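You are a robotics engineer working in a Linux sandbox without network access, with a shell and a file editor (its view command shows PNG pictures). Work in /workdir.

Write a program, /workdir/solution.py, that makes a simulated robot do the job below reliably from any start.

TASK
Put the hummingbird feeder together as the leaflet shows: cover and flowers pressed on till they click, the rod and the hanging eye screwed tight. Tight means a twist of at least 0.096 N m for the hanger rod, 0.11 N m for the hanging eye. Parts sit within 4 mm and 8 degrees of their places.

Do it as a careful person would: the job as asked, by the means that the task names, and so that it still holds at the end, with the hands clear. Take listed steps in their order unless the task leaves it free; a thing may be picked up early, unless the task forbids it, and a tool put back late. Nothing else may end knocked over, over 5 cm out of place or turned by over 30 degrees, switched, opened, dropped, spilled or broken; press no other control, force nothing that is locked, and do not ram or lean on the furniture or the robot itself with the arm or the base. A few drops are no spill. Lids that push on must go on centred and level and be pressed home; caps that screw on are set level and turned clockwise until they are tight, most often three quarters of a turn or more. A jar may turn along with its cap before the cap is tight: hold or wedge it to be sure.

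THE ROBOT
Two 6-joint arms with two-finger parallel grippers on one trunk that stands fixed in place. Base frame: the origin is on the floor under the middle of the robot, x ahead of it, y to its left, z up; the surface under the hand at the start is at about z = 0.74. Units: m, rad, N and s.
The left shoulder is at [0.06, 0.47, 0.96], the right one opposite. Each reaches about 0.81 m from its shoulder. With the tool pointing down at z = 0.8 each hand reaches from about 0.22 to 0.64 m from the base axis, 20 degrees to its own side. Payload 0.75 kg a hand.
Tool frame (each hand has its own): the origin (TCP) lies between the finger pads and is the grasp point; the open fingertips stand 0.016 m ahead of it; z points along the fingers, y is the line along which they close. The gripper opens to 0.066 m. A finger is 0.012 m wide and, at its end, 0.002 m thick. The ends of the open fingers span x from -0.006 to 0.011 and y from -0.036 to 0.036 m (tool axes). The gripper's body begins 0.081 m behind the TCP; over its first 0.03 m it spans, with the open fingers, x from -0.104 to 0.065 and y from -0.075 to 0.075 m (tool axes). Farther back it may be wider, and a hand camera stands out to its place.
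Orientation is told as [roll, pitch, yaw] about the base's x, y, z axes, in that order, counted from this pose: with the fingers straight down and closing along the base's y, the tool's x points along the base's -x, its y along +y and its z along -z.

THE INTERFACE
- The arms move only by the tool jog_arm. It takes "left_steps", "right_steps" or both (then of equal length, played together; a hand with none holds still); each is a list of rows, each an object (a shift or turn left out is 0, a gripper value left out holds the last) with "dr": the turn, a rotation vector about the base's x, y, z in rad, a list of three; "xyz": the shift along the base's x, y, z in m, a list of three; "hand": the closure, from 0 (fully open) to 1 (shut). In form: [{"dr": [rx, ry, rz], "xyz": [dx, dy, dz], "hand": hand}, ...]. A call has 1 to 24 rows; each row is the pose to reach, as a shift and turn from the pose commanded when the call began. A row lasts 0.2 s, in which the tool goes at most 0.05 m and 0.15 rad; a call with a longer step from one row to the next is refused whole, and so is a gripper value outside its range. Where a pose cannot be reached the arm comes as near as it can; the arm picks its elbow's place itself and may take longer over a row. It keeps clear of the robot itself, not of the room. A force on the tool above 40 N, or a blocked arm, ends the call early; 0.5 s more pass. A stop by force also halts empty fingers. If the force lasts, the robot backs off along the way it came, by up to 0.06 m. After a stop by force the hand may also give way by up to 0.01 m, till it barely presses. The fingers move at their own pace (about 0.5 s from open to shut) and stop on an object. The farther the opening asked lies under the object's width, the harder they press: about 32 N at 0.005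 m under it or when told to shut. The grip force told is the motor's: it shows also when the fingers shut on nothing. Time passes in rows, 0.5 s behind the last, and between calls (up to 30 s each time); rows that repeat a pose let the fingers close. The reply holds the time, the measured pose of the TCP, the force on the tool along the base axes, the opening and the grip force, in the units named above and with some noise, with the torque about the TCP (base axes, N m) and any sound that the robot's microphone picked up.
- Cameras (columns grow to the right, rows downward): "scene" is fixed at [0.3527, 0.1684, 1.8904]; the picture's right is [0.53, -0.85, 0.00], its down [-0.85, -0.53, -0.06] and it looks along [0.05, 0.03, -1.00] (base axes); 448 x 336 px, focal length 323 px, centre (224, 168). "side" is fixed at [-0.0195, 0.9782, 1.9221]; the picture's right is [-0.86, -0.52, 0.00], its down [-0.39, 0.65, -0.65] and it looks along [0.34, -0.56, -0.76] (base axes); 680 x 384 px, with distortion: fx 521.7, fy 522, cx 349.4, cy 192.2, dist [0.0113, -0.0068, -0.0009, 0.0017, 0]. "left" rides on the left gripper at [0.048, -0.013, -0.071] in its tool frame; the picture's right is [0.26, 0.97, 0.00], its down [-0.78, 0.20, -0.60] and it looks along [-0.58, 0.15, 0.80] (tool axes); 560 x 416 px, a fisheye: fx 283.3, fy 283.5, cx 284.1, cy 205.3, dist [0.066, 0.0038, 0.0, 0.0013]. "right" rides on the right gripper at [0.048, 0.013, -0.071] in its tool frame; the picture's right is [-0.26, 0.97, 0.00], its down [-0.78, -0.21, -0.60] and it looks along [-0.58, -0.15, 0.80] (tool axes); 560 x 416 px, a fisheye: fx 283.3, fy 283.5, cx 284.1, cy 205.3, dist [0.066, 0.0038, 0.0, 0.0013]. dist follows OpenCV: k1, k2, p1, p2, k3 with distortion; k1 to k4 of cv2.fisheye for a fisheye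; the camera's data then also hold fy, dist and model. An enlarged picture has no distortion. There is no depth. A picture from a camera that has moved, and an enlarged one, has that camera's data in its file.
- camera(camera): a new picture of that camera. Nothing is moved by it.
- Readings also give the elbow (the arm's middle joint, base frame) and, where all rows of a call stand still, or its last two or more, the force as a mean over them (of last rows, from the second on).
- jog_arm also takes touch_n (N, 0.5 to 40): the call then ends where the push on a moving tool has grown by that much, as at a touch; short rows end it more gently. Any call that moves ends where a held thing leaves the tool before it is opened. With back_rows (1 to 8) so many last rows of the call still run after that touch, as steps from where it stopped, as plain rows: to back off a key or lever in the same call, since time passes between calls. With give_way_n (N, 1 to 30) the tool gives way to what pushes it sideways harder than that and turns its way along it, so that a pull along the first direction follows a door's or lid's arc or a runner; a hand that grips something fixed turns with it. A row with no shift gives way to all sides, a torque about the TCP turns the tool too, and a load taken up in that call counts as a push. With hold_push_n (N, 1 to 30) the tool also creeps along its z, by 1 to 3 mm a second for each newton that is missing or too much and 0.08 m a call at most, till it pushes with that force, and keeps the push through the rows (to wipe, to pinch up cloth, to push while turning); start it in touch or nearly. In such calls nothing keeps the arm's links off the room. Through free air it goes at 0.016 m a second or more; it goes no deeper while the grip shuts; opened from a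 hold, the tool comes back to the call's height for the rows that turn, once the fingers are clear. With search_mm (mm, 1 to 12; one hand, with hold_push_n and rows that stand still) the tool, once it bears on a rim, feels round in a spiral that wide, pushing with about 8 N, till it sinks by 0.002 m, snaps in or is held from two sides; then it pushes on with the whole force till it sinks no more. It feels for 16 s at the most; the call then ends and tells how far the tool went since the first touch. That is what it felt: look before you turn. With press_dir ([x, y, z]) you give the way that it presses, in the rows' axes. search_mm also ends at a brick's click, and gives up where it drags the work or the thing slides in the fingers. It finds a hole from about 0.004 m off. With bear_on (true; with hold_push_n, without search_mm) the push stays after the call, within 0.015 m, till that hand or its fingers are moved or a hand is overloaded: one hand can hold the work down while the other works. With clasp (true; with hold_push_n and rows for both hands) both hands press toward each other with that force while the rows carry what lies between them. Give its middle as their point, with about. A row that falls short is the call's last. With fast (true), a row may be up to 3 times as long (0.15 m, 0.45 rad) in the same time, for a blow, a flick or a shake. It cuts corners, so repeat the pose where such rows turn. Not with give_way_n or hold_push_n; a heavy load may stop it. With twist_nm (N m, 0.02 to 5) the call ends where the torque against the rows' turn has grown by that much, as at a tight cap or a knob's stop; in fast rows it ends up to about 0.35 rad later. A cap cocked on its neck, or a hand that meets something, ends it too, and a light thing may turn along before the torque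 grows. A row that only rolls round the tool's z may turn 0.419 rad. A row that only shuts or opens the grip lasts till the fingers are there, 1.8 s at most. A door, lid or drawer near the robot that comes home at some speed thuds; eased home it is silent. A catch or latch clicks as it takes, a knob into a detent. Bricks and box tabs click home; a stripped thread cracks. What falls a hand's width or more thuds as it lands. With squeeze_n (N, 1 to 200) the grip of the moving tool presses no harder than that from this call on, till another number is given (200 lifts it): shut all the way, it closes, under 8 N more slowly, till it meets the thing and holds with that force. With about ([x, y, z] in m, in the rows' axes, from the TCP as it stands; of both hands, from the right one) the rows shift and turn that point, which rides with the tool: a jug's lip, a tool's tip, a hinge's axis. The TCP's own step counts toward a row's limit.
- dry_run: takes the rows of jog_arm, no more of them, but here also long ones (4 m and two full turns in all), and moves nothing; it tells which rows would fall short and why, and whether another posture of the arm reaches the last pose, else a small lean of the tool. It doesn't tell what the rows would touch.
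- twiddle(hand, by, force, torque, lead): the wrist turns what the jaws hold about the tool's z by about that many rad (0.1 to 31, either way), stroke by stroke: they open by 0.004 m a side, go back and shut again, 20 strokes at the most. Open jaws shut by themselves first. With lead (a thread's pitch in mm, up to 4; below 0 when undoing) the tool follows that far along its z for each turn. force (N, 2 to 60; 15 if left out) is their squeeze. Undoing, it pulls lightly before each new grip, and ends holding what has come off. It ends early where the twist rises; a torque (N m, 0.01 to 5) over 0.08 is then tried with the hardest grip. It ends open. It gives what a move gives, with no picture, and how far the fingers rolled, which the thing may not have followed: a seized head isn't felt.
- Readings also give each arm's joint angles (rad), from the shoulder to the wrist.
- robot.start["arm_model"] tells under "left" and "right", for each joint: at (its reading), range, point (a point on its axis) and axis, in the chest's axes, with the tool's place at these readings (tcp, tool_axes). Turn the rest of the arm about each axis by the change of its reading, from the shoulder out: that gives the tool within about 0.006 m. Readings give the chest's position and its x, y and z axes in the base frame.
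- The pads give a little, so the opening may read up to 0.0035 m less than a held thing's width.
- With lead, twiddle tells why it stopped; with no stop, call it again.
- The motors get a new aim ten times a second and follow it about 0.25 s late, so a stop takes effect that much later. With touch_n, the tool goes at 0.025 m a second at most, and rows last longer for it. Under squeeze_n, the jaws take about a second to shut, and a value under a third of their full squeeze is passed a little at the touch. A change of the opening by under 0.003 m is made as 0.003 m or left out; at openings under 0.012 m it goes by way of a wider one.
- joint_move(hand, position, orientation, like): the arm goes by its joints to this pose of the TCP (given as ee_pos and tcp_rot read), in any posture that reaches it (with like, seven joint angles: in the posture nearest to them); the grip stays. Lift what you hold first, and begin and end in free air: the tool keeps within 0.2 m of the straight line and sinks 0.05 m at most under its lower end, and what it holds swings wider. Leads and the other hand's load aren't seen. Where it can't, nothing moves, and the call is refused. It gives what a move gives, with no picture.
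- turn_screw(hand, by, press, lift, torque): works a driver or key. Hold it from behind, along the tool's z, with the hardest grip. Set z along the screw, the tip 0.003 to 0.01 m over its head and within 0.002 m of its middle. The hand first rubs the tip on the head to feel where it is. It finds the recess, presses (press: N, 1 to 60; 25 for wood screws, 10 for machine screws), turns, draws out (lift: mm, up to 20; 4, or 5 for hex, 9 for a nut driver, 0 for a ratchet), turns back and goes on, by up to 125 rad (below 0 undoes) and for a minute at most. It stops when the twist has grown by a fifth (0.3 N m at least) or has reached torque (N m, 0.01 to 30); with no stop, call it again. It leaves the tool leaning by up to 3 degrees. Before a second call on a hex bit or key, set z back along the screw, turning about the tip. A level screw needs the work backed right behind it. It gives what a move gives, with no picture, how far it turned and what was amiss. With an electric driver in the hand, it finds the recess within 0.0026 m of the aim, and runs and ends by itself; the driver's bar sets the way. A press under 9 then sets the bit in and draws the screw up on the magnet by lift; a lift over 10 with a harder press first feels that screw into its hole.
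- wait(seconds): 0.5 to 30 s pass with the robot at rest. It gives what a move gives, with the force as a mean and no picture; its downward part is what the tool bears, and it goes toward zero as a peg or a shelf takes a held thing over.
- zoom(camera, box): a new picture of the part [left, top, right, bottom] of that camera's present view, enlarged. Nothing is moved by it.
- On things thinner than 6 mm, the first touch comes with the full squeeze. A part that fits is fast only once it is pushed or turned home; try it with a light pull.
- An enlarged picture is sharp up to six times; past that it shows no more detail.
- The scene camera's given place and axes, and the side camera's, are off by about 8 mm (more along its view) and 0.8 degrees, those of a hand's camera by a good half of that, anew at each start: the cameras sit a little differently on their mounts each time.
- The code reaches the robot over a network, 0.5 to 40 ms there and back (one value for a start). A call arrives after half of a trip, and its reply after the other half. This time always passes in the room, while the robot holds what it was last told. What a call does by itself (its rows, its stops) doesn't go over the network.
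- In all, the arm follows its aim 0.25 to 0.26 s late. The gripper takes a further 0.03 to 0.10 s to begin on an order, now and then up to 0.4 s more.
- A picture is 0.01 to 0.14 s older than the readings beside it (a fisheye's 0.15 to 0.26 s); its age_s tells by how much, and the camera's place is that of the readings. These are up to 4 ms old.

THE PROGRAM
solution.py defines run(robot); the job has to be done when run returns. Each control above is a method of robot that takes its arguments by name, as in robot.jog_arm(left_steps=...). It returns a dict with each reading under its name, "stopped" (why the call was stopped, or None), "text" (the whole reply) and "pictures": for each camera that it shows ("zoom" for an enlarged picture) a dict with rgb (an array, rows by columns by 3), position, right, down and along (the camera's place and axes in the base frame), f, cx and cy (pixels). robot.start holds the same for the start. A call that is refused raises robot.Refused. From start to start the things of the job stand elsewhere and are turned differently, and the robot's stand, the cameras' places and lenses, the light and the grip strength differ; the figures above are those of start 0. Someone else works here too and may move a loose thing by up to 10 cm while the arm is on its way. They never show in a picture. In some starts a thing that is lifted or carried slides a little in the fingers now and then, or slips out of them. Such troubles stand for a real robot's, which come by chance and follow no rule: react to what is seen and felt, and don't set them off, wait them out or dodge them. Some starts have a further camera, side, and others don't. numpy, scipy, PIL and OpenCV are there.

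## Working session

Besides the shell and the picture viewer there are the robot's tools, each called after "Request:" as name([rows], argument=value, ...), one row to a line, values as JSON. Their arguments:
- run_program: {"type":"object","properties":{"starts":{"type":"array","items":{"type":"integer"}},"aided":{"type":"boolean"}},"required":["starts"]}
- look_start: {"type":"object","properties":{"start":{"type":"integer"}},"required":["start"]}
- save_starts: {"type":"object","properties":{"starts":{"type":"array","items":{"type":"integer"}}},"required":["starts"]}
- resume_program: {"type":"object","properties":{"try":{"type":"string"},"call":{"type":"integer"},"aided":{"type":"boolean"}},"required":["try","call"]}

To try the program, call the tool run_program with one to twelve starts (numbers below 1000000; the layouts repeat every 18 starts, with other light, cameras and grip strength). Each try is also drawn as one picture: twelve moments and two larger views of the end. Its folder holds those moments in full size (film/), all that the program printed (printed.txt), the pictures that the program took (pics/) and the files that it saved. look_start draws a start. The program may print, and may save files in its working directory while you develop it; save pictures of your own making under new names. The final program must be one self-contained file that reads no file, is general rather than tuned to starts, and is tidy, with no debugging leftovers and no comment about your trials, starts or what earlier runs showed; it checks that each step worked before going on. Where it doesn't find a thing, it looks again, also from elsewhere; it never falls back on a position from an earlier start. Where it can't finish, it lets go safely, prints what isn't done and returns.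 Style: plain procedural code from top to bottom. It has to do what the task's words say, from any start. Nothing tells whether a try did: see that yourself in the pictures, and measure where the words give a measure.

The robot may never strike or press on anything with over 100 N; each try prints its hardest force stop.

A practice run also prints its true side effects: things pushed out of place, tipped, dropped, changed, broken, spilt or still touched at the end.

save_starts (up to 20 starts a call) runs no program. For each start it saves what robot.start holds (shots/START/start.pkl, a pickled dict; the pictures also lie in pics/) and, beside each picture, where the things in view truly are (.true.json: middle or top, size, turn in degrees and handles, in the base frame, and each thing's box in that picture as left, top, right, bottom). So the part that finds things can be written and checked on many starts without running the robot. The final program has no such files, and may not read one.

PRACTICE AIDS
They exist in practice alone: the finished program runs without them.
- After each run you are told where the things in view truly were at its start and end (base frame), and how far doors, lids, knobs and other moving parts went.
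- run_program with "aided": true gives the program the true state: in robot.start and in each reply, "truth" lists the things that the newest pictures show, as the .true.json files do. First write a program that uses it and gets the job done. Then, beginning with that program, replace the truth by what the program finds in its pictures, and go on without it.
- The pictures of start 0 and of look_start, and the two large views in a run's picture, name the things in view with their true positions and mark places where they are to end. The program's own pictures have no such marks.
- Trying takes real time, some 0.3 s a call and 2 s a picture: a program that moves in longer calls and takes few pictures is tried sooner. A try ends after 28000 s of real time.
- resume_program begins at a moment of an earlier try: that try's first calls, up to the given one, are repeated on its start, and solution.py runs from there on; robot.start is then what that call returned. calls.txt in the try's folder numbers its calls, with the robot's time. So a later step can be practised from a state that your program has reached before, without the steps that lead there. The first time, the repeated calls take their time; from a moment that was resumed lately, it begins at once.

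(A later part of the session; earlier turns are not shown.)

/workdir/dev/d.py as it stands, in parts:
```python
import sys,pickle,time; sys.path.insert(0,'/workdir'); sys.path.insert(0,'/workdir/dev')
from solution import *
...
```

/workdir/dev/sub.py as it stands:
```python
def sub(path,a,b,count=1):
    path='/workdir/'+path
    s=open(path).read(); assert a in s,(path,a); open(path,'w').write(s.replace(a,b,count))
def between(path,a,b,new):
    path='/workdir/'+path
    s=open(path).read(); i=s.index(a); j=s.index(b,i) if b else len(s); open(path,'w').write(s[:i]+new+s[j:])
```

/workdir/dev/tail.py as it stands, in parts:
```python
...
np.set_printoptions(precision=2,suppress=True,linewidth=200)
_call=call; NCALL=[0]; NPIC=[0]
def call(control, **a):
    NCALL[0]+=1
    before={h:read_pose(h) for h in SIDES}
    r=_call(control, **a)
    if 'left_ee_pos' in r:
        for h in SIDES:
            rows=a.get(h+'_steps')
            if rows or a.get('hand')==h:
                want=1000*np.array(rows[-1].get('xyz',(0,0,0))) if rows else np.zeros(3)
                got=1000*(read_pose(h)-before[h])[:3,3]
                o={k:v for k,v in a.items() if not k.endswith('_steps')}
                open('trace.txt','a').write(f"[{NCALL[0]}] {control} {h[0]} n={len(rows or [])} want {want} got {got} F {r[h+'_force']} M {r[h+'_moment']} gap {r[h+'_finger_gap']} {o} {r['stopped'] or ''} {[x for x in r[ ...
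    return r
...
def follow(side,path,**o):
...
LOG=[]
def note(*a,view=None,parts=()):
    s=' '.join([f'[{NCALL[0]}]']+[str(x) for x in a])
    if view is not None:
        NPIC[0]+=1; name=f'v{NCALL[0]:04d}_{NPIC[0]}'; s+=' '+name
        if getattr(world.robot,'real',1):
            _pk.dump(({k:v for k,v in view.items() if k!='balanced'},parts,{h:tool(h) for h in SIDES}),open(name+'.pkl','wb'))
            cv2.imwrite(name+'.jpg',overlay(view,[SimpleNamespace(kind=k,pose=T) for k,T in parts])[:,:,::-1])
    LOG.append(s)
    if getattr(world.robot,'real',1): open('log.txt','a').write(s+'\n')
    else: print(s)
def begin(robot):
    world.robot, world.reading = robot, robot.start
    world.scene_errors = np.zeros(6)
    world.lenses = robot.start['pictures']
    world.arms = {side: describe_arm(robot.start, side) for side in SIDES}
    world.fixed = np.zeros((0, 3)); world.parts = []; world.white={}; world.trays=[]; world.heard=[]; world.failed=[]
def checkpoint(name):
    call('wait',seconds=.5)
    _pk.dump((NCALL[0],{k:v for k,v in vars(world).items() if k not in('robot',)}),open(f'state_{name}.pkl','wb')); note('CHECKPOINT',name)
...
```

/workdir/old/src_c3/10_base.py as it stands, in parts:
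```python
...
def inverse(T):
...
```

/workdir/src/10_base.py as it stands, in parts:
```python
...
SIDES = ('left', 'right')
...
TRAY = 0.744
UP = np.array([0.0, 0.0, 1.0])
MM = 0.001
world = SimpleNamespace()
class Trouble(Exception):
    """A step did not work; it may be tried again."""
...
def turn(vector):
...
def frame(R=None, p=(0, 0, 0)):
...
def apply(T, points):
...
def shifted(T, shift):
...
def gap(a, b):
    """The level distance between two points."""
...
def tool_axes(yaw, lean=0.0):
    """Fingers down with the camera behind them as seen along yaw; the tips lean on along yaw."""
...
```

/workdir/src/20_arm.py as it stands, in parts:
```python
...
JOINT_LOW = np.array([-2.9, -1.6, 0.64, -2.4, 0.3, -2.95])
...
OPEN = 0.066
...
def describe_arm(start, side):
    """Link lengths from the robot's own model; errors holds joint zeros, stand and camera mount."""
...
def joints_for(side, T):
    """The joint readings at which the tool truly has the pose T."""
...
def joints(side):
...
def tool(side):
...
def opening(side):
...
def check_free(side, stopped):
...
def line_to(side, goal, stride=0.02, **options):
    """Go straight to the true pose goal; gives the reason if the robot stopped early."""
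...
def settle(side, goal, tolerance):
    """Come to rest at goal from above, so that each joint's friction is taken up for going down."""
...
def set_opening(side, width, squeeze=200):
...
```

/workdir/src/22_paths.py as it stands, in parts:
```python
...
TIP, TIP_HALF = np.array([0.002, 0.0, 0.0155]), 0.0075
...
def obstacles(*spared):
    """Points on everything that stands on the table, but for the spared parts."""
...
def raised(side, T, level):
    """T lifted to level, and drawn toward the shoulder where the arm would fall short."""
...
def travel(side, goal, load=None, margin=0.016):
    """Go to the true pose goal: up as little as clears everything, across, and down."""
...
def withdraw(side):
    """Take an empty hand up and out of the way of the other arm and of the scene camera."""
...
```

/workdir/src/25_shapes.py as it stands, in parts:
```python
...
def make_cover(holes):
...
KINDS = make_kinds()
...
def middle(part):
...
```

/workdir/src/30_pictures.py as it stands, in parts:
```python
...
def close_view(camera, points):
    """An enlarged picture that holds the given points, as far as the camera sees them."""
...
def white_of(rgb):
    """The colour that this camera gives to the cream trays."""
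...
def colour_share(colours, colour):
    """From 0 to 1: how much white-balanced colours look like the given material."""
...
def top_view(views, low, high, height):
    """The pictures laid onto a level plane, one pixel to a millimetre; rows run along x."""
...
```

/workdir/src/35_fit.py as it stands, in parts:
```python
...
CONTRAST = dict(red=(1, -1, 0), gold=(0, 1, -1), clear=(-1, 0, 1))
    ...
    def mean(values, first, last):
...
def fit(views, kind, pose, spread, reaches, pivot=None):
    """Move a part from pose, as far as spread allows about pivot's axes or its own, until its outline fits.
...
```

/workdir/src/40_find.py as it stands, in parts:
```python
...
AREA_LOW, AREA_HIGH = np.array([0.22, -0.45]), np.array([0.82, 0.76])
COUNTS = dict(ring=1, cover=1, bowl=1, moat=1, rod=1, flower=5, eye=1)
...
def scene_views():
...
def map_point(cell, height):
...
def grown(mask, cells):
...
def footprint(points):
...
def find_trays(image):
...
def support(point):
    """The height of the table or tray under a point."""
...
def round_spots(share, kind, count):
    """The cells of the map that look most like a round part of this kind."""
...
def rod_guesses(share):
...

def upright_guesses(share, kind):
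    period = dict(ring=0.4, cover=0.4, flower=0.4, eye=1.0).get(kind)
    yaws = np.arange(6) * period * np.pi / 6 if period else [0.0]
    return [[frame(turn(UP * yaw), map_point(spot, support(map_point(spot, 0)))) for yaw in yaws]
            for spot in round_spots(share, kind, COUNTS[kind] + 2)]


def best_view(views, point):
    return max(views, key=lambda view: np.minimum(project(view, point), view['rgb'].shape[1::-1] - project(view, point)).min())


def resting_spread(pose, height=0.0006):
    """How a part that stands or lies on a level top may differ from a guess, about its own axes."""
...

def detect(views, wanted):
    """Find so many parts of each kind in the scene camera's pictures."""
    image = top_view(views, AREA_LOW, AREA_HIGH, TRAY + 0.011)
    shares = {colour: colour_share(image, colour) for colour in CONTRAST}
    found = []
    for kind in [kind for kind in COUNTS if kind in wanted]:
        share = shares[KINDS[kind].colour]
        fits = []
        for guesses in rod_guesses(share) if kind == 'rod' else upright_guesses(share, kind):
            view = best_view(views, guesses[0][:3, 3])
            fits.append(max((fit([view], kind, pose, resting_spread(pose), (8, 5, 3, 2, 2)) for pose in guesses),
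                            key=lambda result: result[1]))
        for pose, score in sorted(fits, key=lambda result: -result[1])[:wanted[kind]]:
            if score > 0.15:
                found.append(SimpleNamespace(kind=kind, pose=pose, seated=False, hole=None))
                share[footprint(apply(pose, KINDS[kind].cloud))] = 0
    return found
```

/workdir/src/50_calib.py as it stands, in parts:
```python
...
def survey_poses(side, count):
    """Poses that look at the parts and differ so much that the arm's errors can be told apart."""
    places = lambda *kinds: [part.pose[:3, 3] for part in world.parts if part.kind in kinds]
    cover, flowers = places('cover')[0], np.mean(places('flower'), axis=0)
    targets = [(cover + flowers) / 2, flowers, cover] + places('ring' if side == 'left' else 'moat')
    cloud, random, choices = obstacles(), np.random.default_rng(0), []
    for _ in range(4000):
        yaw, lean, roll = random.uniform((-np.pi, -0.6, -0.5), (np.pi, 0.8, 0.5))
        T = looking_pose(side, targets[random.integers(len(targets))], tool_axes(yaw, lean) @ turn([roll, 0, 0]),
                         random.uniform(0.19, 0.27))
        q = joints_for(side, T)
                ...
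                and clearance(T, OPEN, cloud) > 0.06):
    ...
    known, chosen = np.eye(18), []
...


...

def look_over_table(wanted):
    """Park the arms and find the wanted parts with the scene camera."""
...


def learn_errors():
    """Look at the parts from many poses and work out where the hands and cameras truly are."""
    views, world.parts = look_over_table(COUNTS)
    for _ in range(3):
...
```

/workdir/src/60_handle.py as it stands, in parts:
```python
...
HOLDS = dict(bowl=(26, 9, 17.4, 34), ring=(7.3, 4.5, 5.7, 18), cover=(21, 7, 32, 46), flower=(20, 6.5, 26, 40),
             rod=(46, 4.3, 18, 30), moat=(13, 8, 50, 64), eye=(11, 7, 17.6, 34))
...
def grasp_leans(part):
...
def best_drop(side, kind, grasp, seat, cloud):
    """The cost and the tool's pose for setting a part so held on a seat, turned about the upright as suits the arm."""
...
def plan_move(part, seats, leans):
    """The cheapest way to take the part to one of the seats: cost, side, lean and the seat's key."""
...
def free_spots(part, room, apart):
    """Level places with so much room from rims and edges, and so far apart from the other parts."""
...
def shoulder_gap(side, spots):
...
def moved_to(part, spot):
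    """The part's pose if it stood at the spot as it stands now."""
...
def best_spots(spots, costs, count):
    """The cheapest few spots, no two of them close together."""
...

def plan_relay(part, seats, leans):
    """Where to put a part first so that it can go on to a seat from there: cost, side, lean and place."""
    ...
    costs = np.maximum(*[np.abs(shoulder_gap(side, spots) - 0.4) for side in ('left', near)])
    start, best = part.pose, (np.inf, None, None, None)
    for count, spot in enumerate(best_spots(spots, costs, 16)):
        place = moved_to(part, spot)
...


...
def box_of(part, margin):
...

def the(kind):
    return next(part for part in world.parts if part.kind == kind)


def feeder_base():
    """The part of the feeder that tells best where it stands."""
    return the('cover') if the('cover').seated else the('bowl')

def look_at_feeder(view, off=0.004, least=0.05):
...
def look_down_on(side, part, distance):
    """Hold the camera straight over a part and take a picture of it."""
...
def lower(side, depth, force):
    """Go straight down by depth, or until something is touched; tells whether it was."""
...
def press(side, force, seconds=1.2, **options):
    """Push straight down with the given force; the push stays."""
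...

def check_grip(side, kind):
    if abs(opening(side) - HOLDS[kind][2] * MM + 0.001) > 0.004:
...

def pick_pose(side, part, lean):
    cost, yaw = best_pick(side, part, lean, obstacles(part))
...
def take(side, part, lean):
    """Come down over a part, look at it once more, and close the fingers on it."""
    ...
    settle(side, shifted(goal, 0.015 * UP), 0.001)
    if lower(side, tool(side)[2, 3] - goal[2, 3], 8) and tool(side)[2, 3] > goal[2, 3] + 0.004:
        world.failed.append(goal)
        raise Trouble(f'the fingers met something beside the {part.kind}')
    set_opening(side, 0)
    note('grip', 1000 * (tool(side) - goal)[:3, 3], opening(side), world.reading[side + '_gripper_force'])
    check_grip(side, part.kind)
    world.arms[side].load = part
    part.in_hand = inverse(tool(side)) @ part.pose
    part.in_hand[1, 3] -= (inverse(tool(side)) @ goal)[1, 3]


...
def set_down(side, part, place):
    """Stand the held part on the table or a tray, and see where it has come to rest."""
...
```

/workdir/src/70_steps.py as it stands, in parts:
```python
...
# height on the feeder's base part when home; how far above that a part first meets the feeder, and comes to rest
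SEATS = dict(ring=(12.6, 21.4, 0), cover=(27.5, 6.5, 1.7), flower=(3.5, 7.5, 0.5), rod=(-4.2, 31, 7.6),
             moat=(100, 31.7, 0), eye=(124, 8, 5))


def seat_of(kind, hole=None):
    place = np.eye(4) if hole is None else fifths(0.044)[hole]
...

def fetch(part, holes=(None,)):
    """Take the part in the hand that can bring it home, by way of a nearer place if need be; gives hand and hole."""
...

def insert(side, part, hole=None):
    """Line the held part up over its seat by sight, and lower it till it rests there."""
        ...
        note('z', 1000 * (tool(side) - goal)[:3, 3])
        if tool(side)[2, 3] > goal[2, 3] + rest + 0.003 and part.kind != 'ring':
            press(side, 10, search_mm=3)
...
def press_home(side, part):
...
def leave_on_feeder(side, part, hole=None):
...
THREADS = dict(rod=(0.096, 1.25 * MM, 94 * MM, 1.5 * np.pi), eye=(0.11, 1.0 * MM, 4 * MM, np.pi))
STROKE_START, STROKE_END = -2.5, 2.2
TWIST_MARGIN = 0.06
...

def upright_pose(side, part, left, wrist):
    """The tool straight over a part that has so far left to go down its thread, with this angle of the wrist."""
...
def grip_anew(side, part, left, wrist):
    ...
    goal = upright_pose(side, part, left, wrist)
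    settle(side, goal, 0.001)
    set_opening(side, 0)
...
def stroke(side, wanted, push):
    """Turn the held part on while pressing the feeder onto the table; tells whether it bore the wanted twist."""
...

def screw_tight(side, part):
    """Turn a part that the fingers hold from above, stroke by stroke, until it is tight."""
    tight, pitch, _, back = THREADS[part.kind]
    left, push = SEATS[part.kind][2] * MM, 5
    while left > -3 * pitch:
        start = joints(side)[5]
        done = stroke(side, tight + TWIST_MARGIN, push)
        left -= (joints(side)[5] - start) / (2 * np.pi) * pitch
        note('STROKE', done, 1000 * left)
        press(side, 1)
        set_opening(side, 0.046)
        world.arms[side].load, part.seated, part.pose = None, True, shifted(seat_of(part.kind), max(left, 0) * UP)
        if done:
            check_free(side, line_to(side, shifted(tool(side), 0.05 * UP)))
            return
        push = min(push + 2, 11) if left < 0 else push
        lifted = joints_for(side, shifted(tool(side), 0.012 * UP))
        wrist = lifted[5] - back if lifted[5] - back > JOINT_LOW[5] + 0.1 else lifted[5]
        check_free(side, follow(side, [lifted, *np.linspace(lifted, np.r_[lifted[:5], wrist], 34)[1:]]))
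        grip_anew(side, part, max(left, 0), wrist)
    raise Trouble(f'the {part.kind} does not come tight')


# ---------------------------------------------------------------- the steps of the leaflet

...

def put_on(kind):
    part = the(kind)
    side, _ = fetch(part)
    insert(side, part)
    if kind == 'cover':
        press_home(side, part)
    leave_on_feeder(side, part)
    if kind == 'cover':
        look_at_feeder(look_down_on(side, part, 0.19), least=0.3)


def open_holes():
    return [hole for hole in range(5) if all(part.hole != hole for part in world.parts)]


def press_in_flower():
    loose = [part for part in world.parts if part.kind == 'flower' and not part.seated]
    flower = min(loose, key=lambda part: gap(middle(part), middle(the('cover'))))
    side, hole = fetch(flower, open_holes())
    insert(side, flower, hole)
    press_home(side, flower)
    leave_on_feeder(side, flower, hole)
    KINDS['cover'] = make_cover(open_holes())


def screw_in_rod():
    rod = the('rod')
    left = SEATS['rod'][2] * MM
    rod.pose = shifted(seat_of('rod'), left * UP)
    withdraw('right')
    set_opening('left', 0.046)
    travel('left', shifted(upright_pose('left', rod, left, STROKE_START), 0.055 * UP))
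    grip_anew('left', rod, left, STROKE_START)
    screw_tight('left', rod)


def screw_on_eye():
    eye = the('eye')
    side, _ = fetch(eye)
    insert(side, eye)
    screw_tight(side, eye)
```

View /workdir/runs/037_start0/film.png

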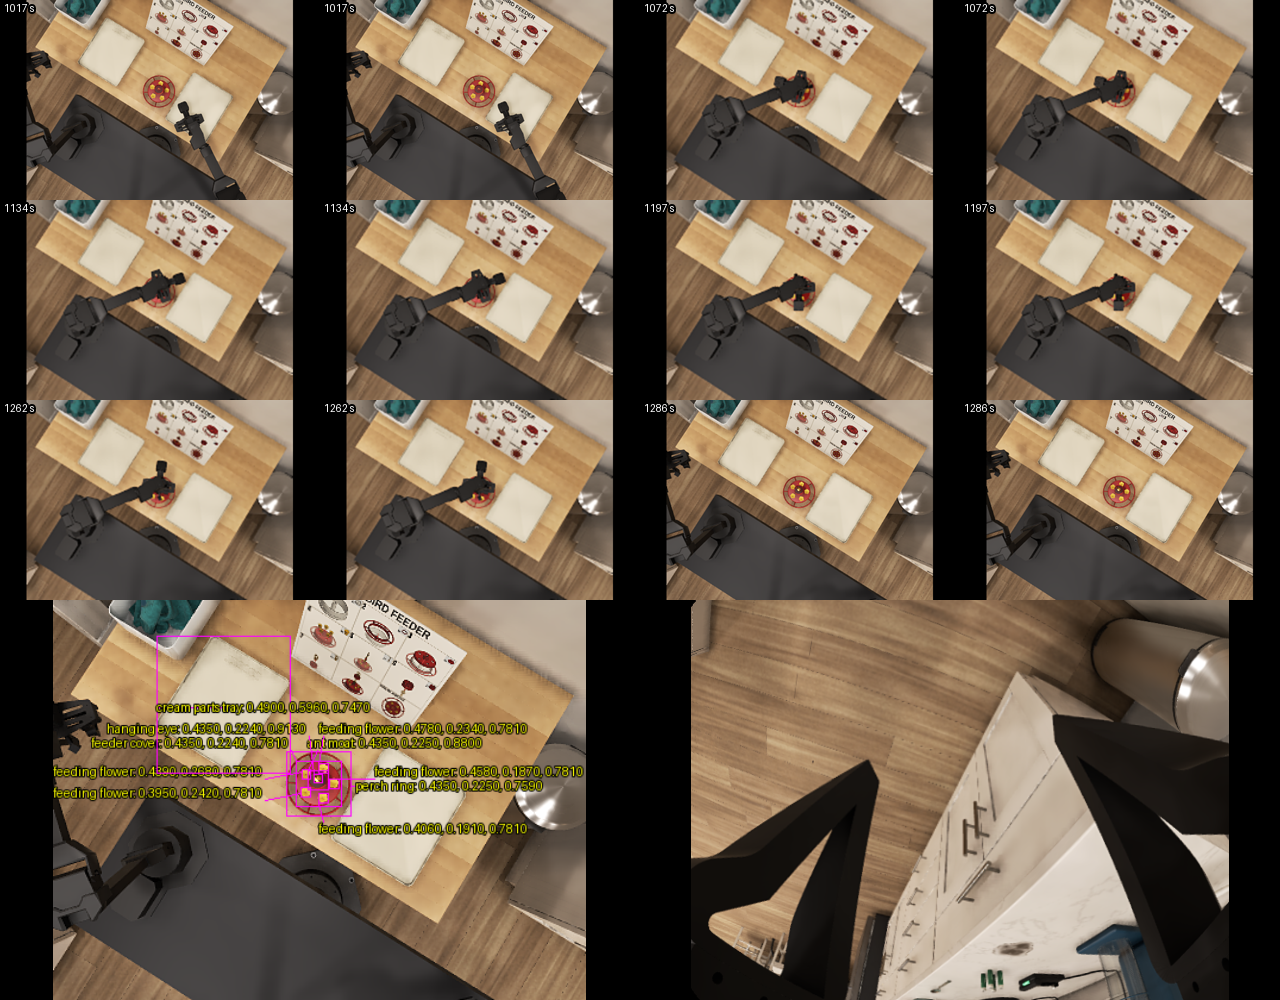

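```bash
cd /workdir; cp -r src old/src_c4; python3 - <<'E'
import sys; sys.path.insert(0,'dev')
from sub import *
between('src/40_find.py','def upright_guesses','def best_view','''def upright_guesses(share, kind, lift):
    period = dict(ring=0.4, cover=0.4, flower=0.4, eye=1.0).get(kind)
    yaws = np.arange(6) * period * np.pi / 6 if period else [0.0]
    return [[frame(turn(UP * yaw), map_point(spot, support(map_point(spot, 0)) + lift)) for yaw in yaws]
            for spot in round_spots(share, kind, COUNTS[kind] + 2)]


''')
between('src/40_find.py','def detect(',None,'''def detect(views, wanted, known=(), lift=0.0):
    """Find so many parts of each kind in the scene camera's pictures, beside the known ones."""
    level, camera = TRAY + 0.011, views[0]['pose'][:3, 3]
    image = top_view(views, AREA_LOW, AREA_HIGH, level)
    for part in known:
        rays = apply(part.pose, KINDS[part.kind].cloud) - camera
        image[grown(footprint(camera + rays * (level - camera[2]) / rays[:, 2:]), 3)] = 0
    shares = {colour: colour_share(image, colour) for colour in CONTRAST}
    found = []
    for kind in [kind for kind in COUNTS if wanted.get(kind)]:
        share = shares[KINDS[kind].colour]
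        fits = []
        for guesses in rod_guesses(share) if kind == 'rod' else upright_guesses(share, kind, lift):
            view = best_view(views, guesses[0][:3, 3])
            fits.append(max((fit([view], kind, pose, resting_spread(pose), (8, 5, 3, 2, 2)) for pose in guesses),
                            key=lambda result: result[1]))
        note('detect', kind, [round(score, 2) for _, score in fits])
        for pose, score in sorted(fits, key=lambda result: -result[1])[:wanted[kind]]:
            if score > 0.15:
                found.append(SimpleNamespace(kind=kind, pose=pose, seated=False, hole=None))
                share[footprint(apply(pose, KINDS[kind].cloud))] = 0
    return found


def the(kind):
    for part in world.parts:
        if part.kind == kind:
            return part
    raise Trouble(f'the {kind} is not to be seen')


def seated(kind=None):
    return [part for part in world.parts if part.seated and kind in (None, part.kind)]
''')
between('src/50_calib.py','def look_over_table','def learn_errors','''def look_over_table():
    """Park the arms and find the feeder and the loose parts with the scene camera."""
    for side in SIDES:
        withdraw(side)
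    views = scene_views()
    if 'scene' not in world.white:
        world.white['scene'] = white_of(np.vstack([view['rgb'] for view in views]))
        world.trays = find_trays(top_view(views, AREA_LOW, AREA_HIGH, TRAY + 0.004))
    if seated():
        mark = (seated('ring') or seated('bowl'))[0]
        found = detect(views, {mark.kind: 1}, lift=mark.pose[2, 3] - support(middle(mark)))
        if not found:
            raise Trouble('the feeder is not to be seen')
        shift = (found[0].pose - mark.pose)[:3, 3] * (1, 1, 0)
        note('feeder shift', 1000 * shift)
        for part in seated() if np.linalg.norm(shift) > 0.005 else []:
            part.pose = shifted(part.pose, shift)
    world.parts = seated() + detect(views, {kind: COUNTS[kind] - len(seated(kind)) for kind in COUNTS}, seated())
    note('TABLE', [(part.kind, (1000 * middle(part)[:2]).round().astype(int).tolist()) for part in world.parts if not part.seated], views=views)
    return views


''')
sub('src/50_calib.py','views, world.parts = look_over_table(COUNTS)','views = look_over_table()',2)
sub('src/50_calib.py',"cover, flowers = places('cover')[0], np.mean(places('flower'), axis=0)","cover, flowers = middle(the('cover')), np.mean(places('flower', 'eye'), axis=0)")
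between('src/60_handle.py','def the(kind)','def feeder_base','')
sub('src/60_handle.py',"return the('cover') if the('cover').seated else the('bowl')","return (seated('cover') or seated('bowl'))[0]")
between('src/60_handle.py','def plan_relay','    start, best = part.pose','''def handy_spots(part, side):
    """Free places for a part, within easy reach of this arm and of the left one."""
    radius = max(KINDS[part.kind].radius, KINDS[part.kind].height / 2)
    spots = free_spots(part, radius + 0.015, radius + 0.03)
    return best_spots(spots, np.maximum(*[np.abs(shoulder_gap(arm, spots) - 0.4) for arm in ('left', side)]), 16)


def plan_relay(part, seats, leans):
    """Where to put a part first so that it can go on to a seat from there: cost, side, lean and place."""
    near = min(SIDES, key=lambda side: shoulder_gap(side, middle(part)))
''')
sub('src/60_handle.py','enumerate(best_spots(spots, costs, 16))','enumerate(handy_spots(part, near))')
between('src/60_handle.py','def check_grip','def pick_pose','''def holds(side, kind):
    return abs(opening(side) - HOLDS[kind][2] * MM + 0.001) < 0.004


def check_grip(side, kind):
    if not holds(side, kind):
        raise Trouble(f'the {kind} is not between the fingers')


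''')
between('src/60_handle.py',"    if lower(side, tool(side)[2, 3] - goal[2, 3], 8)","    part.in_hand = inverse(tool(side)) @ part.pose",'''    world.failed.append(goal)
    if lower(side, tool(side)[2, 3] - goal[2, 3], 8) and tool(side)[2, 3] > goal[2, 3] + 0.004:
        raise Trouble(f'the fingers met something beside the {part.kind}')
    set_opening(side, 0)
    note('grip', 1000 * (tool(side) - goal)[:3, 3], opening(side), world.reading[side + '_gripper_force'])
    check_grip(side, part.kind)
    world.failed.pop()
    world.arms[side].load, part.rest = part, part.pose
''')
between('src/70_steps.py','SEATS = dict','def seat_of','''SEATS = dict(ring=(12.6, 21.4, 0), cover=(27.5, 6.5, 1.7), flower=(3.5, 7.5, 0.5), rod=(-4.2, 31, 7.6),
             moat=(100, 31.7, 0), eye=(124, 7.1, 4.1))


''')
between('src/70_steps.py','def fetch','def insert','''def fetch(kind, holes=(None,)):
    """Take a part in the hand that can bring it home, by way of a nearer place if need be; gives hand, part, hole."""
    seats = {hole: seat_of(kind, hole) for hole in holes}
    loose = sorted((part for part in world.parts if part.kind == kind and not part.seated),
                   key=lambda part: gap(middle(part), middle(feeder_base())))
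    if not loose:
        raise Trouble(f'the {kind} is not to be seen')
    for relay, part in [(relay, part) for relay in (False, True) for part in loose]:
        leans = [0.0] if kind == 'eye' else grasp_leans(part)
        if relay:
            cost, side, lean, place = plan_relay(part, seats, leans)
            if np.isfinite(cost):
                take(side, part, lean)
                set_down(side, part, place)
        cost, side, lean, hole = plan_move(part, seats, leans)
        note('PLAN', kind, relay, cost, side, lean, hole)
        if np.isfinite(cost):
            if kind == 'cover':
                look_at_feeder(look_down_on(side, the('bowl'), 0.19), least=0.3)
            take(side, part, lean)
            return side, part, hole
    raise Trouble(f'no hand can bring the {kind} to the feeder')


''')
sub('src/70_steps.py',"if tool(side)[2, 3] > goal[2, 3] + rest + 0.003 and part.kind != 'ring':","if tool(side)[2, 3] > goal[2, 3] + rest + min(0.003, (mouth - rest) / 2) and part.kind != 'ring':")
between('src/70_steps.py','def screw_tight','# ---------------------------------------------------------------- the steps','''def screw_tight(side, part):
    """Turn a part that the fingers hold from above, stroke by stroke, until it is tight."""
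    tight, pitch, _, back = THREADS[part.kind]
    world.arms[side].load, part.seated = None, True
    while part.to_go > -3 * pitch:
        start = joints(side)[5]
        done = stroke(side, tight + TWIST_MARGIN, 5 + 4 * np.clip(-part.to_go / pitch, 0, 1.5))
        part.to_go -= (joints(side)[5] - start) / (2 * np.pi) * pitch
        part.pose = shifted(seat_of(part.kind), max(part.to_go, 0) * UP)
        part.wrist = joints(side)[5] - (back if joints(side)[5] - back > JOINT_LOW[5] + 0.1 else 0)
        note('STROKE', done, 1000 * part.to_go)
        press(side, 1)
        set_opening(side, 0.046)
        if done:
            check_free(side, line_to(side, shifted(tool(side), 0.05 * UP)))
            return
        lifted = joints_for(side, shifted(tool(side), 0.012 * UP))
        check_free(side, follow(side, [lifted, *np.linspace(lifted, np.r_[lifted[:5], part.wrist], 34)[1:]]))
        grip_anew(side, part)
    raise Trouble(f'the {part.kind} does not come tight')


''')
between('src/70_steps.py','def upright_pose','    settle(side, goal, 0.001)','''def upright_pose(side, part):
    """The tool straight over a part that is on its way down its thread, with the wrist wound back."""
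    point = apply(seat_of(part.kind), (0, 0, max(part.to_go, 0) + THREADS[part.kind][2] + TIP[2]))
    T = frame(tool_axes(0.0), point)
    for _ in range(2):
        T = T @ frame(turn(UP * (part.wrist - joints_for(side, T)[5])))
    return T


def grip_anew(side, part):
    """See where the feeder stands now, and close the open fingers round the part."""
    look_at_feeder(close_view(side, box_of(feeder_base(), 0.008)), 0.006)
    goal = upright_pose(side, part)
''')
between('src/70_steps.py','def put_on',None,'''def put_on(kind):
    side, part, _ = fetch(kind)
    insert(side, part)
    if kind == 'cover':
        press_home(side, part)
    leave_on_feeder(side, part)


def open_holes():
    return [hole for hole in range(5) if all(part.hole != hole for part in world.parts)]


def press_in_flower():
    KINDS['cover'] = make_cover(open_holes())
    if not seated('flower'):
        look_at_feeder(look_down_on('left', the('cover'), 0.19), least=0.3)
    side, flower, hole = fetch('flower', open_holes())
    insert(side, flower, hole)
    press_home(side, flower)
    leave_on_feeder(side, flower, hole)
    KINDS['cover'] = make_cover(open_holes())


def screw_on(kind):
    """Set the rod or the eye on its thread, if it is not there yet, and turn it tight."""
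    if not seated(kind):
        side, part, _ = fetch(kind)
        insert(side, part)
        part.to_go, part.wrist = SEATS[kind][2] * MM, STROKE_START
        if kind == 'eye':
            return screw_tight(side, part)
        leave_on_feeder(side, part)
    part = the(kind)
    part.pose = shifted(seat_of(kind), max(part.to_go, 0) * UP)
    withdraw('right')
    set_opening('left', 0.046)
    travel('left', shifted(upright_pose('left', part), 0.055 * UP))
    grip_anew('left', part)
    screw_tight('left', part)
''')
E
cat > src/80_run.py <<'E'


# ---------------------------------------------------------------- the job

STEPS = [('stand the bowl in a free place', place_bowl), ('put the ring on', lambda: put_on('ring')),
         ('press the cover on', lambda: put_on('cover')), *[('press a flower in', press_in_flower)] * 5,
         ('screw the rod in', lambda: screw_on('rod')), ('put the moat on', lambda: put_on('moat')),
         ('screw the eye on', lambda: screw_on('eye'))]
TRIES = 5


def begin(robot):
    world.robot, world.reading, world.lenses = robot, robot.start, robot.start['pictures']
    world.arms = {side: describe_arm(robot.start, side) for side in SIDES}
    world.scene_errors, world.white, world.fixed = np.zeros(6), {}, np.zeros((0, 3))
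    world.parts, world.trays, world.heard, world.failed = [], [], [], []
    KINDS['cover'] = make_cover(range(5))


def free_hand(side):
    """After a trouble: stand what the hand still holds on a free place, and draw the fingers clear."""
    arm = world.arms[side]
    part = arm.load
    if part and holds(side, part.kind):
        part.pose, cloud = part.rest, obstacles(part)
        places = [moved_to(part, spot) for spot in handy_spots(part, side)] + [part.rest]
        place = next((place for place in places
                      if np.isfinite(best_drop(side, part.kind, inverse(part.in_hand), place, cloud)[0])), part.rest)
        line_to(side, shifted(tool(side), 0.035 * UP), 0.01)
        set_down(side, part, place)
    elif not arm.parked:
        arm.load = None
        set_opening(side, min(OPEN, opening(side) + 0.012))
        line_to(side, raised(side, tool(side), tool(side)[2, 3] + 0.05))


def attempt(name, step):
    """Look over the table and do a step; after a trouble free the hands and begin it anew."""
    for count in range(TRIES):
        try:
            for side in SIDES if count else ():
                free_hand(side)
            look_over_table()
            return step()
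        except (Trouble, world.robot.Refused) as trouble:
            print(f'Trying to {name}: {trouble}')
            note('TROUBLE', name, trouble)
    raise Trouble(f'could not {name}')


def run(robot):
    begin(robot)
    done = 0
    try:
        learn_errors()
        for name, step in STEPS:
            note('STEP', name)
            attempt(name, step)
            done += 1
    except (Trouble, robot.Refused) as trouble:
        print(f'Giving up: {trouble}. Not done:', '; '.join(name for name, _ in STEPS[done:]))
        for side in SIDES:
            free_hand(side)
    for side in SIDES:
        withdraw(side)
E
python3 - <<'E'
import sys; sys.path.insert(0,'/workdir/dev')
from sub import *
between('dev/tail.py','def begin(robot)','def checkpoint','')
sub('dev/tail.py','def note(*a,view=None,parts=()):\n','''def note(*a,view=None,parts=(),views=None):
    if views is not None and getattr(world.robot,'real',1):
        _pk.dump([{k:v for k,v in w.items() if k!='balanced'} for w in views],open(f't{NCALL[0]:04d}.pkl','wb'))
        cv2.imwrite(f't{NCALL[0]:04d}.jpg',(np.clip(top_view(views,AREA_LOW,AREA_HIGH,TRAY+.011),0,1.15)*220).astype(np.uint8)[::-1,::-1,::-1])
''')
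sub('dev/tail.py',"    if 'left_ee_pos' in r:\n","""    if r.get('truth') is not None and r.get('pictures') and getattr(world.robot,'real',1):
        for t in r['truth']: TRUTH[(t['name'],t.get('id'))]=t
        _pk.dump((NCALL[0],r['truth']),open('truth.pkl','ab'))
    if 'left_ee_pos' in r:
""")
sub('dev/tail.py','_call=call;','TRUTH={}; _call=call;')
E
cat > dev/full.py <<'E'
_attempt=attempt; NSTEP=[0]
def attempt(name,step):
    checkpoint(f'{NSTEP[0]:02d}'); NSTEP[0]+=1
    note('clock',round(_time.time()-T0),round(_time.process_time()))
    return _attempt(name,step)
T0=_time.time()
E
./build.sh tail full; cat dev/lay.py; python3 - <<'E'
import pickle,glob
f=sorted(glob.glob('/workdir/shots/*/start.pkl')); print(len(f),f[:3])
import json; print(open(glob.glob('/workdir/shots/0/pics/*scene.true.json')[0]).read()[:900])
E
```

```text
from ana0 import *
L=np.array([.06,.47]);R=np.array([.06,-.47])
for s in range(18):
    T=truths(s); out=[]
    for t in sorted(T,key=lambda t:t['name']):
        n=t['name'].split()[-1]; c=np.array(t['centre'])
        out.append(f"{n}({c[0]:.2f},{c[1]:.2f})[{np.linalg.norm(c[:2]-L):.2f}/{np.linalg.norm(c[:2]-R):.2f}]")
    print(s,' '.join(out))
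print(truths(0))
18 ['/workdir/shots/0/start.pkl', '/workdir/shots/1/start.pkl', '/workdir/shots/10/start.pkl']
{"time_s": 0.0, "things": [{"name": "nectar bowl", "centre": [0.559, 0.286, 0.757], "size": [0.132, 0.132, 0.034], "yaw": -135.0, "tilt": 0, "foot_top_z": [0.74, 0.774], "box": [208, 97, 245, 135]}, {"name": "perch ring", "centre": [0.45, 0.585, 0.751], "size": [0.187, 0.188, 0.014], "yaw": -90.0, "tilt": 0, "foot_top_z": [0.744, 0.758], "box": [112, 72, 166, 124]}, {"name": "ant moat", "centre": [0.693, -0.178, 0.752], "size": [0.05, 0.05, 0.024], "yaw": 27.0, "tilt": 0, "foot_top_z": [0.74, 0.764], "box": [350, 145, 367, 160]}, {"name": "feeder cover", "centre": [0.565, 0.023, 0.757], "size": [0.132, 0.132, 0.027], "yaw": -94.0, "tilt": 0, "foot_top_z": [0.744, 0.771], "box": [272, 135, 310, 172]}, {"name": "feeding flower", "centre": [0.364, 0.07, 0.754], "size": [0.027, 0.027, 0.021], "yaw": -90.0, "tilt": 0, "foot_top_z": [0.744, 0.765], "box": [246, 191, 254, 199]}, {"name": "feedi
```

Request:
run_program(starts=[1,2,3,4,5,6], aided=true)

```text
start 1: the program ran to its end; ended at 414 s after 272 calls; force stops 0; side effects: none; picture: runs/038_start1/film.png
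truly, at the start (base frame, m): nectar bowl middle [0.545, 0.22, 0.757], turned -108.0 degrees; perch ring middle [0.493, 0.482, 0.751], turned -87.0 degrees; ant moat middle [0.659, -0.164, 0.756], turned -174.0 degrees; feeder cover middle [0.591, -0.023, 0.757], turned 106.0 degrees; feeding flower middle [0.396, -0.001, 0.754], turned -87.0 degrees; feeding flower middle [0.399, -0.063, 0.754], turned -87.0 degrees; feeding flower middle [0.402, -0.125, 0.754], turned -87.0 degrees; feeding flower middle [0.462, 0.095, 0.75], turned 177.0 degrees; feeding flower middle [0.479, -0.075, 0.754], turned 130.0 degrees; hanger rod middle [0.661, 0.51, 0.753], turned -177.0 degrees; hanging eye middle [0.463, -0.185, 0.765], turned -87.0 degrees; cream parts tray middle [0.519, -0.09, 0.747], turned -87.0 degrees
truly, at the end (base frame, m): nectar bowl middle [0.426, 0.233, 0.757], turned -120.0 degrees; perch ring middle [0.425, 0.233, 0.759], turned -132.0 degrees; ant moat middle [0.659, -0.164, 0.756], turned -174.0 degrees; feeder cover middle [0.426, 0.233, 0.781], turned -89.0 degrees; feeding flower middle [0.396, -0.001, 0.754], turned -87.0 degrees; feeding flower middle [0.399, -0.063, 0.754], turned -87.0 degrees; feeding flower middle [0.402, -0.125, 0.754], turned -87.0 degrees; feeding flower middle [0.462, 0.095, 0.75], turned 177.0 degrees; feeding flower middle [0.479, -0.075, 0.754], turned 130.0 degrees; hanger rod middle [0.661, 0.51, 0.753], turned -177.0 degrees; hanging eye middle [0.463, -0.185, 0.765], turned -87.0 degrees
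Trying to put the ring on: the ring is not where it was
Trying to press a flower in: the cover is not where it was
Trying to press a flower in: the cover is not where it was
Trying to press a flower in: the cover is not where it was
Trying to press a flower in: the cover is not where it was
Trying to press a flower in: the cover is not where it was
Giving up: could not press a flower in. Not done: press a flower in; press a flower in; press a flower in; press a flower in; press a flower in; screw the rod in; put the moat on; screw the eye on

start 2: the program ran to its end; ended at 390 s after 251 calls; force stops 0; side effects: none; picture: runs/038_start2/film.png
truly, at the start (base frame, m): nectar bowl middle [0.563, 0.173, 0.757], turned 16.0 degrees; perch ring middle [0.437, 0.47, 0.751], turned -91.0 degrees; ant moat middle [0.572, -0.296, 0.752], turned -68.0 degrees; feeder cover middle [0.537, -0.099, 0.757], turned 88.0 degrees; feeding flower middle [0.364, -0.03, 0.754], turned -90.0 degrees; feeding flower middle [0.364, -0.092, 0.754], turned -90.0 degrees; feeding flower middle [0.364, -0.154, 0.754], turned -90.0 degrees; feeding flower middle [0.638, 0.03, 0.75], turned -70.0 degrees; feeding flower middle [0.487, 0.038, 0.75], turned 134.0 degrees; hanger rod middle [0.606, 0.488, 0.753], turned 179.0 degrees; hanging eye middle [0.422, -0.217, 0.765], turned -90.0 degrees; cream parts tray middle [0.482, -0.125, 0.747], turned -90.0 degrees
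truly, at the end (base frame, m): nectar bowl middle [0.369, 0.122, 0.757], turned -45.0 degrees; perch ring middle [0.368, 0.123, 0.759], turned 155.0 degrees; ant moat middle [0.572, -0.296, 0.752], turned -68.0 degrees; feeder cover middle [0.537, -0.099, 0.757], turned 88.0 degrees; feeding flower middle [0.364, -0.03, 0.754], turned -90.0 degrees; feeding flower middle [0.364, -0.092, 0.754], turned -90.0 degrees; feeding flower middle [0.364, -0.154, 0.754], turned -90.0 degrees; feeding flower middle [0.638, 0.03, 0.75], turned -70.0 degrees; feeding flower middle [0.487, 0.038, 0.75], turned 134.0 degrees; hanger rod middle [0.606, 0.488, 0.753], turned 179.0 degrees; hanging eye middle [0.422, -0.217, 0.765], turned -90.0 degrees
truly, parts that move: trash can lid turns from 0 (shut) to 94 (open) degrees: -0 at the start, -0 to -0 on the way, -0 at the end
Trying to press the cover on: the right hand cannot look down on the bowl
Trying to press the cover on: the right hand cannot look down on the bowl
Trying to press the cover on: the right hand cannot look down on the bowl
Trying to press the cover on: the right hand cannot look down on the bowl
Trying to press the cover on: the right hand cannot look down on the bowl
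Giving up: could not press the cover on. Not done: press the cover on; press a flower in; press a flower in; press a flower in; press a flower in; press a flower in; screw the rod in; put the moat on; screw the eye on

start 3: the program ran to its end; ended at 397 s after 257 calls; force stops 0; side effects: none; picture: runs/038_start3/film.png
truly, at the start (base frame, m): nectar bowl middle [0.455, 0.247, 0.757], turned -6.0 degrees; perch ring middle [0.432, 0.519, 0.751], turned -85.0 degrees; ant moat middle [0.588, -0.133, 0.756], turned 172.0 degrees; feeder cover middle [0.548, 0.003, 0.757], turned -43.0 degrees; feeding flower middle [0.347, 0.002, 0.754], turned -82.0 degrees; feeding flower middle [0.355, -0.059, 0.754], turned -82.0 degrees; feeding flower middle [0.363, -0.121, 0.754], turned -82.0 degrees; feeding flower middle [0.404, 0.039, 0.754], turned -38.0 degrees; feeding flower middle [0.407, -0.02, 0.754], turned 30.0 degrees; hanger rod middle [0.598, 0.554, 0.753], turned -175.0 degrees; hanging eye middle [0.429, -0.175, 0.765], turned -82.0 degrees; cream parts tray middle [0.477, -0.076, 0.747], turned -82.0 degrees; cream parts tray middle [0.471, 0.534, 0.747], turned -85.0 degrees
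truly, at the end (base frame, m): nectar bowl middle [0.369, 0.174, 0.757], turned -19.0 degrees; perch ring middle [0.367, 0.174, 0.759], turned 155.0 degrees; ant moat middle [0.588, -0.133, 0.756], turned 172.0 degrees; feeder cover middle [0.369, 0.174, 0.781], turned 157.0 degrees; feeding flower middle [0.347, 0.002, 0.754], turned -82.0 degrees; feeding flower middle [0.355, -0.059, 0.754], turned -82.0 degrees; feeding flower middle [0.363, -0.121, 0.754], turned -82.0 degrees; feeding flower middle [0.404, 0.039, 0.754], turned -38.0 degrees; feeding flower middle [0.407, -0.02, 0.754], turned 30.0 degrees; hanger rod middle [0.598, 0.554, 0.753], turned -175.0 degrees; hanging eye middle [0.429, -0.175, 0.765], turned -82.0 degrees; cream parts tray middle [0.471, 0.534, 0.747], turned -85.0 degrees
Trying to press a flower in: the cover is not where it was
Trying to press a flower in: the cover is not where it was
Trying to press a flower in: the cover is not where it was
Trying to press a flower in: the cover is not where it was
Trying to press a flower in: the cover is not where it was
Giving up: could not press a flower in. Not done: press a flower in; press a flower in; press a flower in; press a flower in; press a flower in; screw the rod in; put the moat on; screw the eye on

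start 4: the program ran to its end; ended at 382 s after 251 calls; force stops 0; side effects: none; picture: runs/038_start4/film.png
truly, at the start (base frame, m): nectar bowl middle [0.495, 0.288, 0.757], turned 81.0 degrees; perch ring middle [0.462, 0.536, 0.751], turned -89.0 degrees; ant moat middle [0.592, -0.116, 0.756], turned 17.0 degrees; feeder cover middle [0.538, 0.022, 0.757], turned 134.0 degrees; feeding flower middle [0.34, 0.036, 0.754], turned -87.0 degrees; feeding flower middle [0.343, -0.026, 0.754], turned -87.0 degrees; feeding flower middle [0.347, -0.088, 0.754], turned -87.0 degrees; feeding flower middle [0.403, 0.046, 0.754], turned 49.0 degrees; feeding flower middle [0.395, 0.131, 0.75], turned 94.0 degrees; hanger rod middle [0.631, 0.559, 0.753], turned -179.0 degrees; hanging eye middle [0.409, -0.147, 0.765], turned -87.0 degrees; cream parts tray middle [0.463, -0.052, 0.747], turned -87.0 degrees
truly, at the end (base frame, m): nectar bowl middle [0.401, 0.272, 0.757], turned 81.0 degrees; perch ring middle [0.4, 0.272, 0.759], turned 168.0 degrees; ant moat middle [0.592, -0.116, 0.756], turned 17.0 degrees; feeder cover middle [0.401, 0.272, 0.781], turned -54.0 degrees; feeding flower middle [0.34, 0.036, 0.754], turned -87.0 degrees; feeding flower middle [0.343, -0.026, 0.754], turned -87.0 degrees; feeding flower middle [0.347, -0.088, 0.754], turned -87.0 degrees; feeding flower middle [0.403, 0.046, 0.754], turned 49.0 degrees; feeding flower middle [0.395, 0.131, 0.75], turned 94.0 degrees; hanger rod middle [0.631, 0.559, 0.753], turned -179.0 degrees; hanging eye middle [0.409, -0.147, 0.765], turned -87.0 degrees; cream parts tray middle [0.502, 0.548, 0.747], turned -89.0 degrees
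Trying to press a flower in: the cover is not where it was
Trying to press a flower in: the cover is not where it was
Trying to press a flower in: the cover is not where it was
Trying to press a flower in: the cover is not where it was
Trying to press a flower in: the cover is not where it was
Giving up: could not press a flower in. Not done: press a flower in; press a flower in; press a flower in; press a flower in; press a flower in; screw the rod in; put the moat on; screw the eye on

start 5: the program ran to its end; ended at 238 s after 169 calls; force stops 0; side effects: none; picture: runs/038_start5/film.png
truly, at the start (base frame, m): nectar bowl middle [0.498, 0.11, 0.757], turned -9.0 degrees; perch ring middle [0.452, 0.404, 0.751], turned -91.0 degrees; ant moat middle [0.573, -0.273, 0.756], turned 77.0 degrees; feeder cover middle [0.554, -0.158, 0.757], turned -90.0 degrees; feeding flower middle [0.365, -0.104, 0.754], turned -90.0 degrees; feeding flower middle [0.366, -0.166, 0.754], turned -90.0 degrees; feeding flower middle [0.366, -0.228, 0.754], turned -90.0 degrees; feeding flower middle [0.392, -0.023, 0.75], turned -85.0 degrees; feeding flower middle [0.427, -0.121, 0.754], turned -70.0 degrees; hanger rod middle [0.621, 0.421, 0.753], turned 179.0 degrees; hanging eye middle [0.424, -0.291, 0.765], turned -90.0 degrees; cream parts tray middle [0.484, -0.198, 0.747], turned -90.0 degrees
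truly, at the end (base frame, m): nectar bowl middle [0.372, 0.125, 0.757], turned -21.0 degrees; perch ring middle [0.386, 0.126, 0.774], turned 143.0 degrees; ant moat middle [0.573, -0.273, 0.756], turned 77.0 degrees; feeder cover middle [0.554, -0.158, 0.757], turned -90.0 degrees; feeding flower middle [0.365, -0.104, 0.754], turned -90.0 degrees; feeding flower middle [0.366, -0.166, 0.754], turned -90.0 degrees; feeding flower middle [0.366, -0.228, 0.754], turned -90.0 degrees; feeding flower middle [0.392, -0.023, 0.75], turned -85.0 degrees; feeding flower middle [0.427, -0.121, 0.754], turned -70.0 degrees; hanger rod middle [0.621, 0.421, 0.753], turned 179.0 degrees; hanging eye middle [0.424, -0.291, 0.765], turned -90.0 degrees
Trying to put the ring on: the left arm was stopped: stopped in row 9 (left hand): the held thing left the tool; the commanded pose is now the measured one
Trying to put the ring on: the ring is not to be seen
Trying to put the ring on: the ring is not to be seen
Trying to put the ring on: the ring is not to be seen
Trying to put the ring on: the ring is not to be seen
Giving up: could not put the ring on. Not done: put the ring on; press the cover on; press a flower in; press a flower in; press a flower in; press a flower in; press a flower in; screw the rod in; put the moat on; screw the eye on

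start 6: the program ran to its end; ended at 260 s after 187 calls; force stops 0; side effects: none; picture: runs/038_start6/film.png
truly, at the start (base frame, m): nectar bowl middle [0.492, 0.148, 0.757], turned -17.0 degrees; perch ring middle [0.484, 0.414, 0.751], turned -97.0 degrees; ant moat middle [0.637, -0.236, 0.756], turned -46.0 degrees; feeder cover middle [0.593, -0.106, 0.757], turned 109.0 degrees; feeding flower middle [0.407, -0.05, 0.754], turned -85.0 degrees; feeding flower middle [0.413, -0.112, 0.754], turned -85.0 degrees; feeding flower middle [0.419, -0.173, 0.754], turned -85.0 degrees; feeding flower middle [0.61, 0.056, 0.75], turned 160.0 degrees; feeding flower middle [0.533, 0.026, 0.75], turned 64.0 degrees; hanger rod middle [0.654, 0.414, 0.753], turned 173.0 degrees; hanging eye middle [0.483, -0.231, 0.765], turned -85.0 degrees; cream parts tray middle [0.534, -0.133, 0.747], turned -85.0 degrees; cream parts tray middle [0.525, 0.42, 0.747], turned -97.0 degrees; teal t-shirt middle [0.706, 0.799, 0.777], its own corners (two of the hem, then the upper outer ends) [[0.623, 0.79, 0.746], [0.693, 0.804, 0.745], [0.752, 0.702, 0.745], [0.647, 0.874, 0.745]], the middle of its top edge [0.794, 0.774, 0.746], 20% lying open; small white wash tub middle [0.707, 0.785, 0.782], turned -90.0 degrees
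truly, at the end (base frame, m): nectar bowl middle [0.418, 0.108, 0.757], turned -29.0 degrees; perch ring middle [0.417, 0.106, 0.759], turned -133.0 degrees; ant moat middle [0.637, -0.236, 0.756], turned -46.0 degrees; feeder cover middle [0.593, -0.106, 0.757], turned 109.0 degrees; feeding flower middle [0.407, -0.05, 0.754], turned -85.0 degrees; feeding flower middle [0.413, -0.112, 0.754], turned -85.0 degrees; feeding flower middle [0.419, -0.173, 0.754], turned -85.0 degrees; feeding flower middle [0.61, 0.056, 0.75], turned 160.0 degrees; feeding flower middle [0.533, 0.026, 0.75], turned 64.0 degrees; hanger rod middle [0.654, 0.414, 0.753], turned 173.0 degrees; hanging eye middle [0.483, -0.231, 0.765], turned -85.0 degrees
Trying to press the cover on: the right hand cannot look down on the bowl
Trying to press the cover on: the right hand cannot look down on the bowl
Trying to press the cover on: the right hand cannot look down on the bowl
Trying to press the cover on: the right hand cannot look down on the bowl
Trying to press the cover on: the right hand cannot look down on the bowl
Giving up: could not press the cover on. Not done: press the cover on; press a flower in; press a flower in; press a flower in; press a flower in; press a flower in; screw the rod in; put the moat on; screw the eye on
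```

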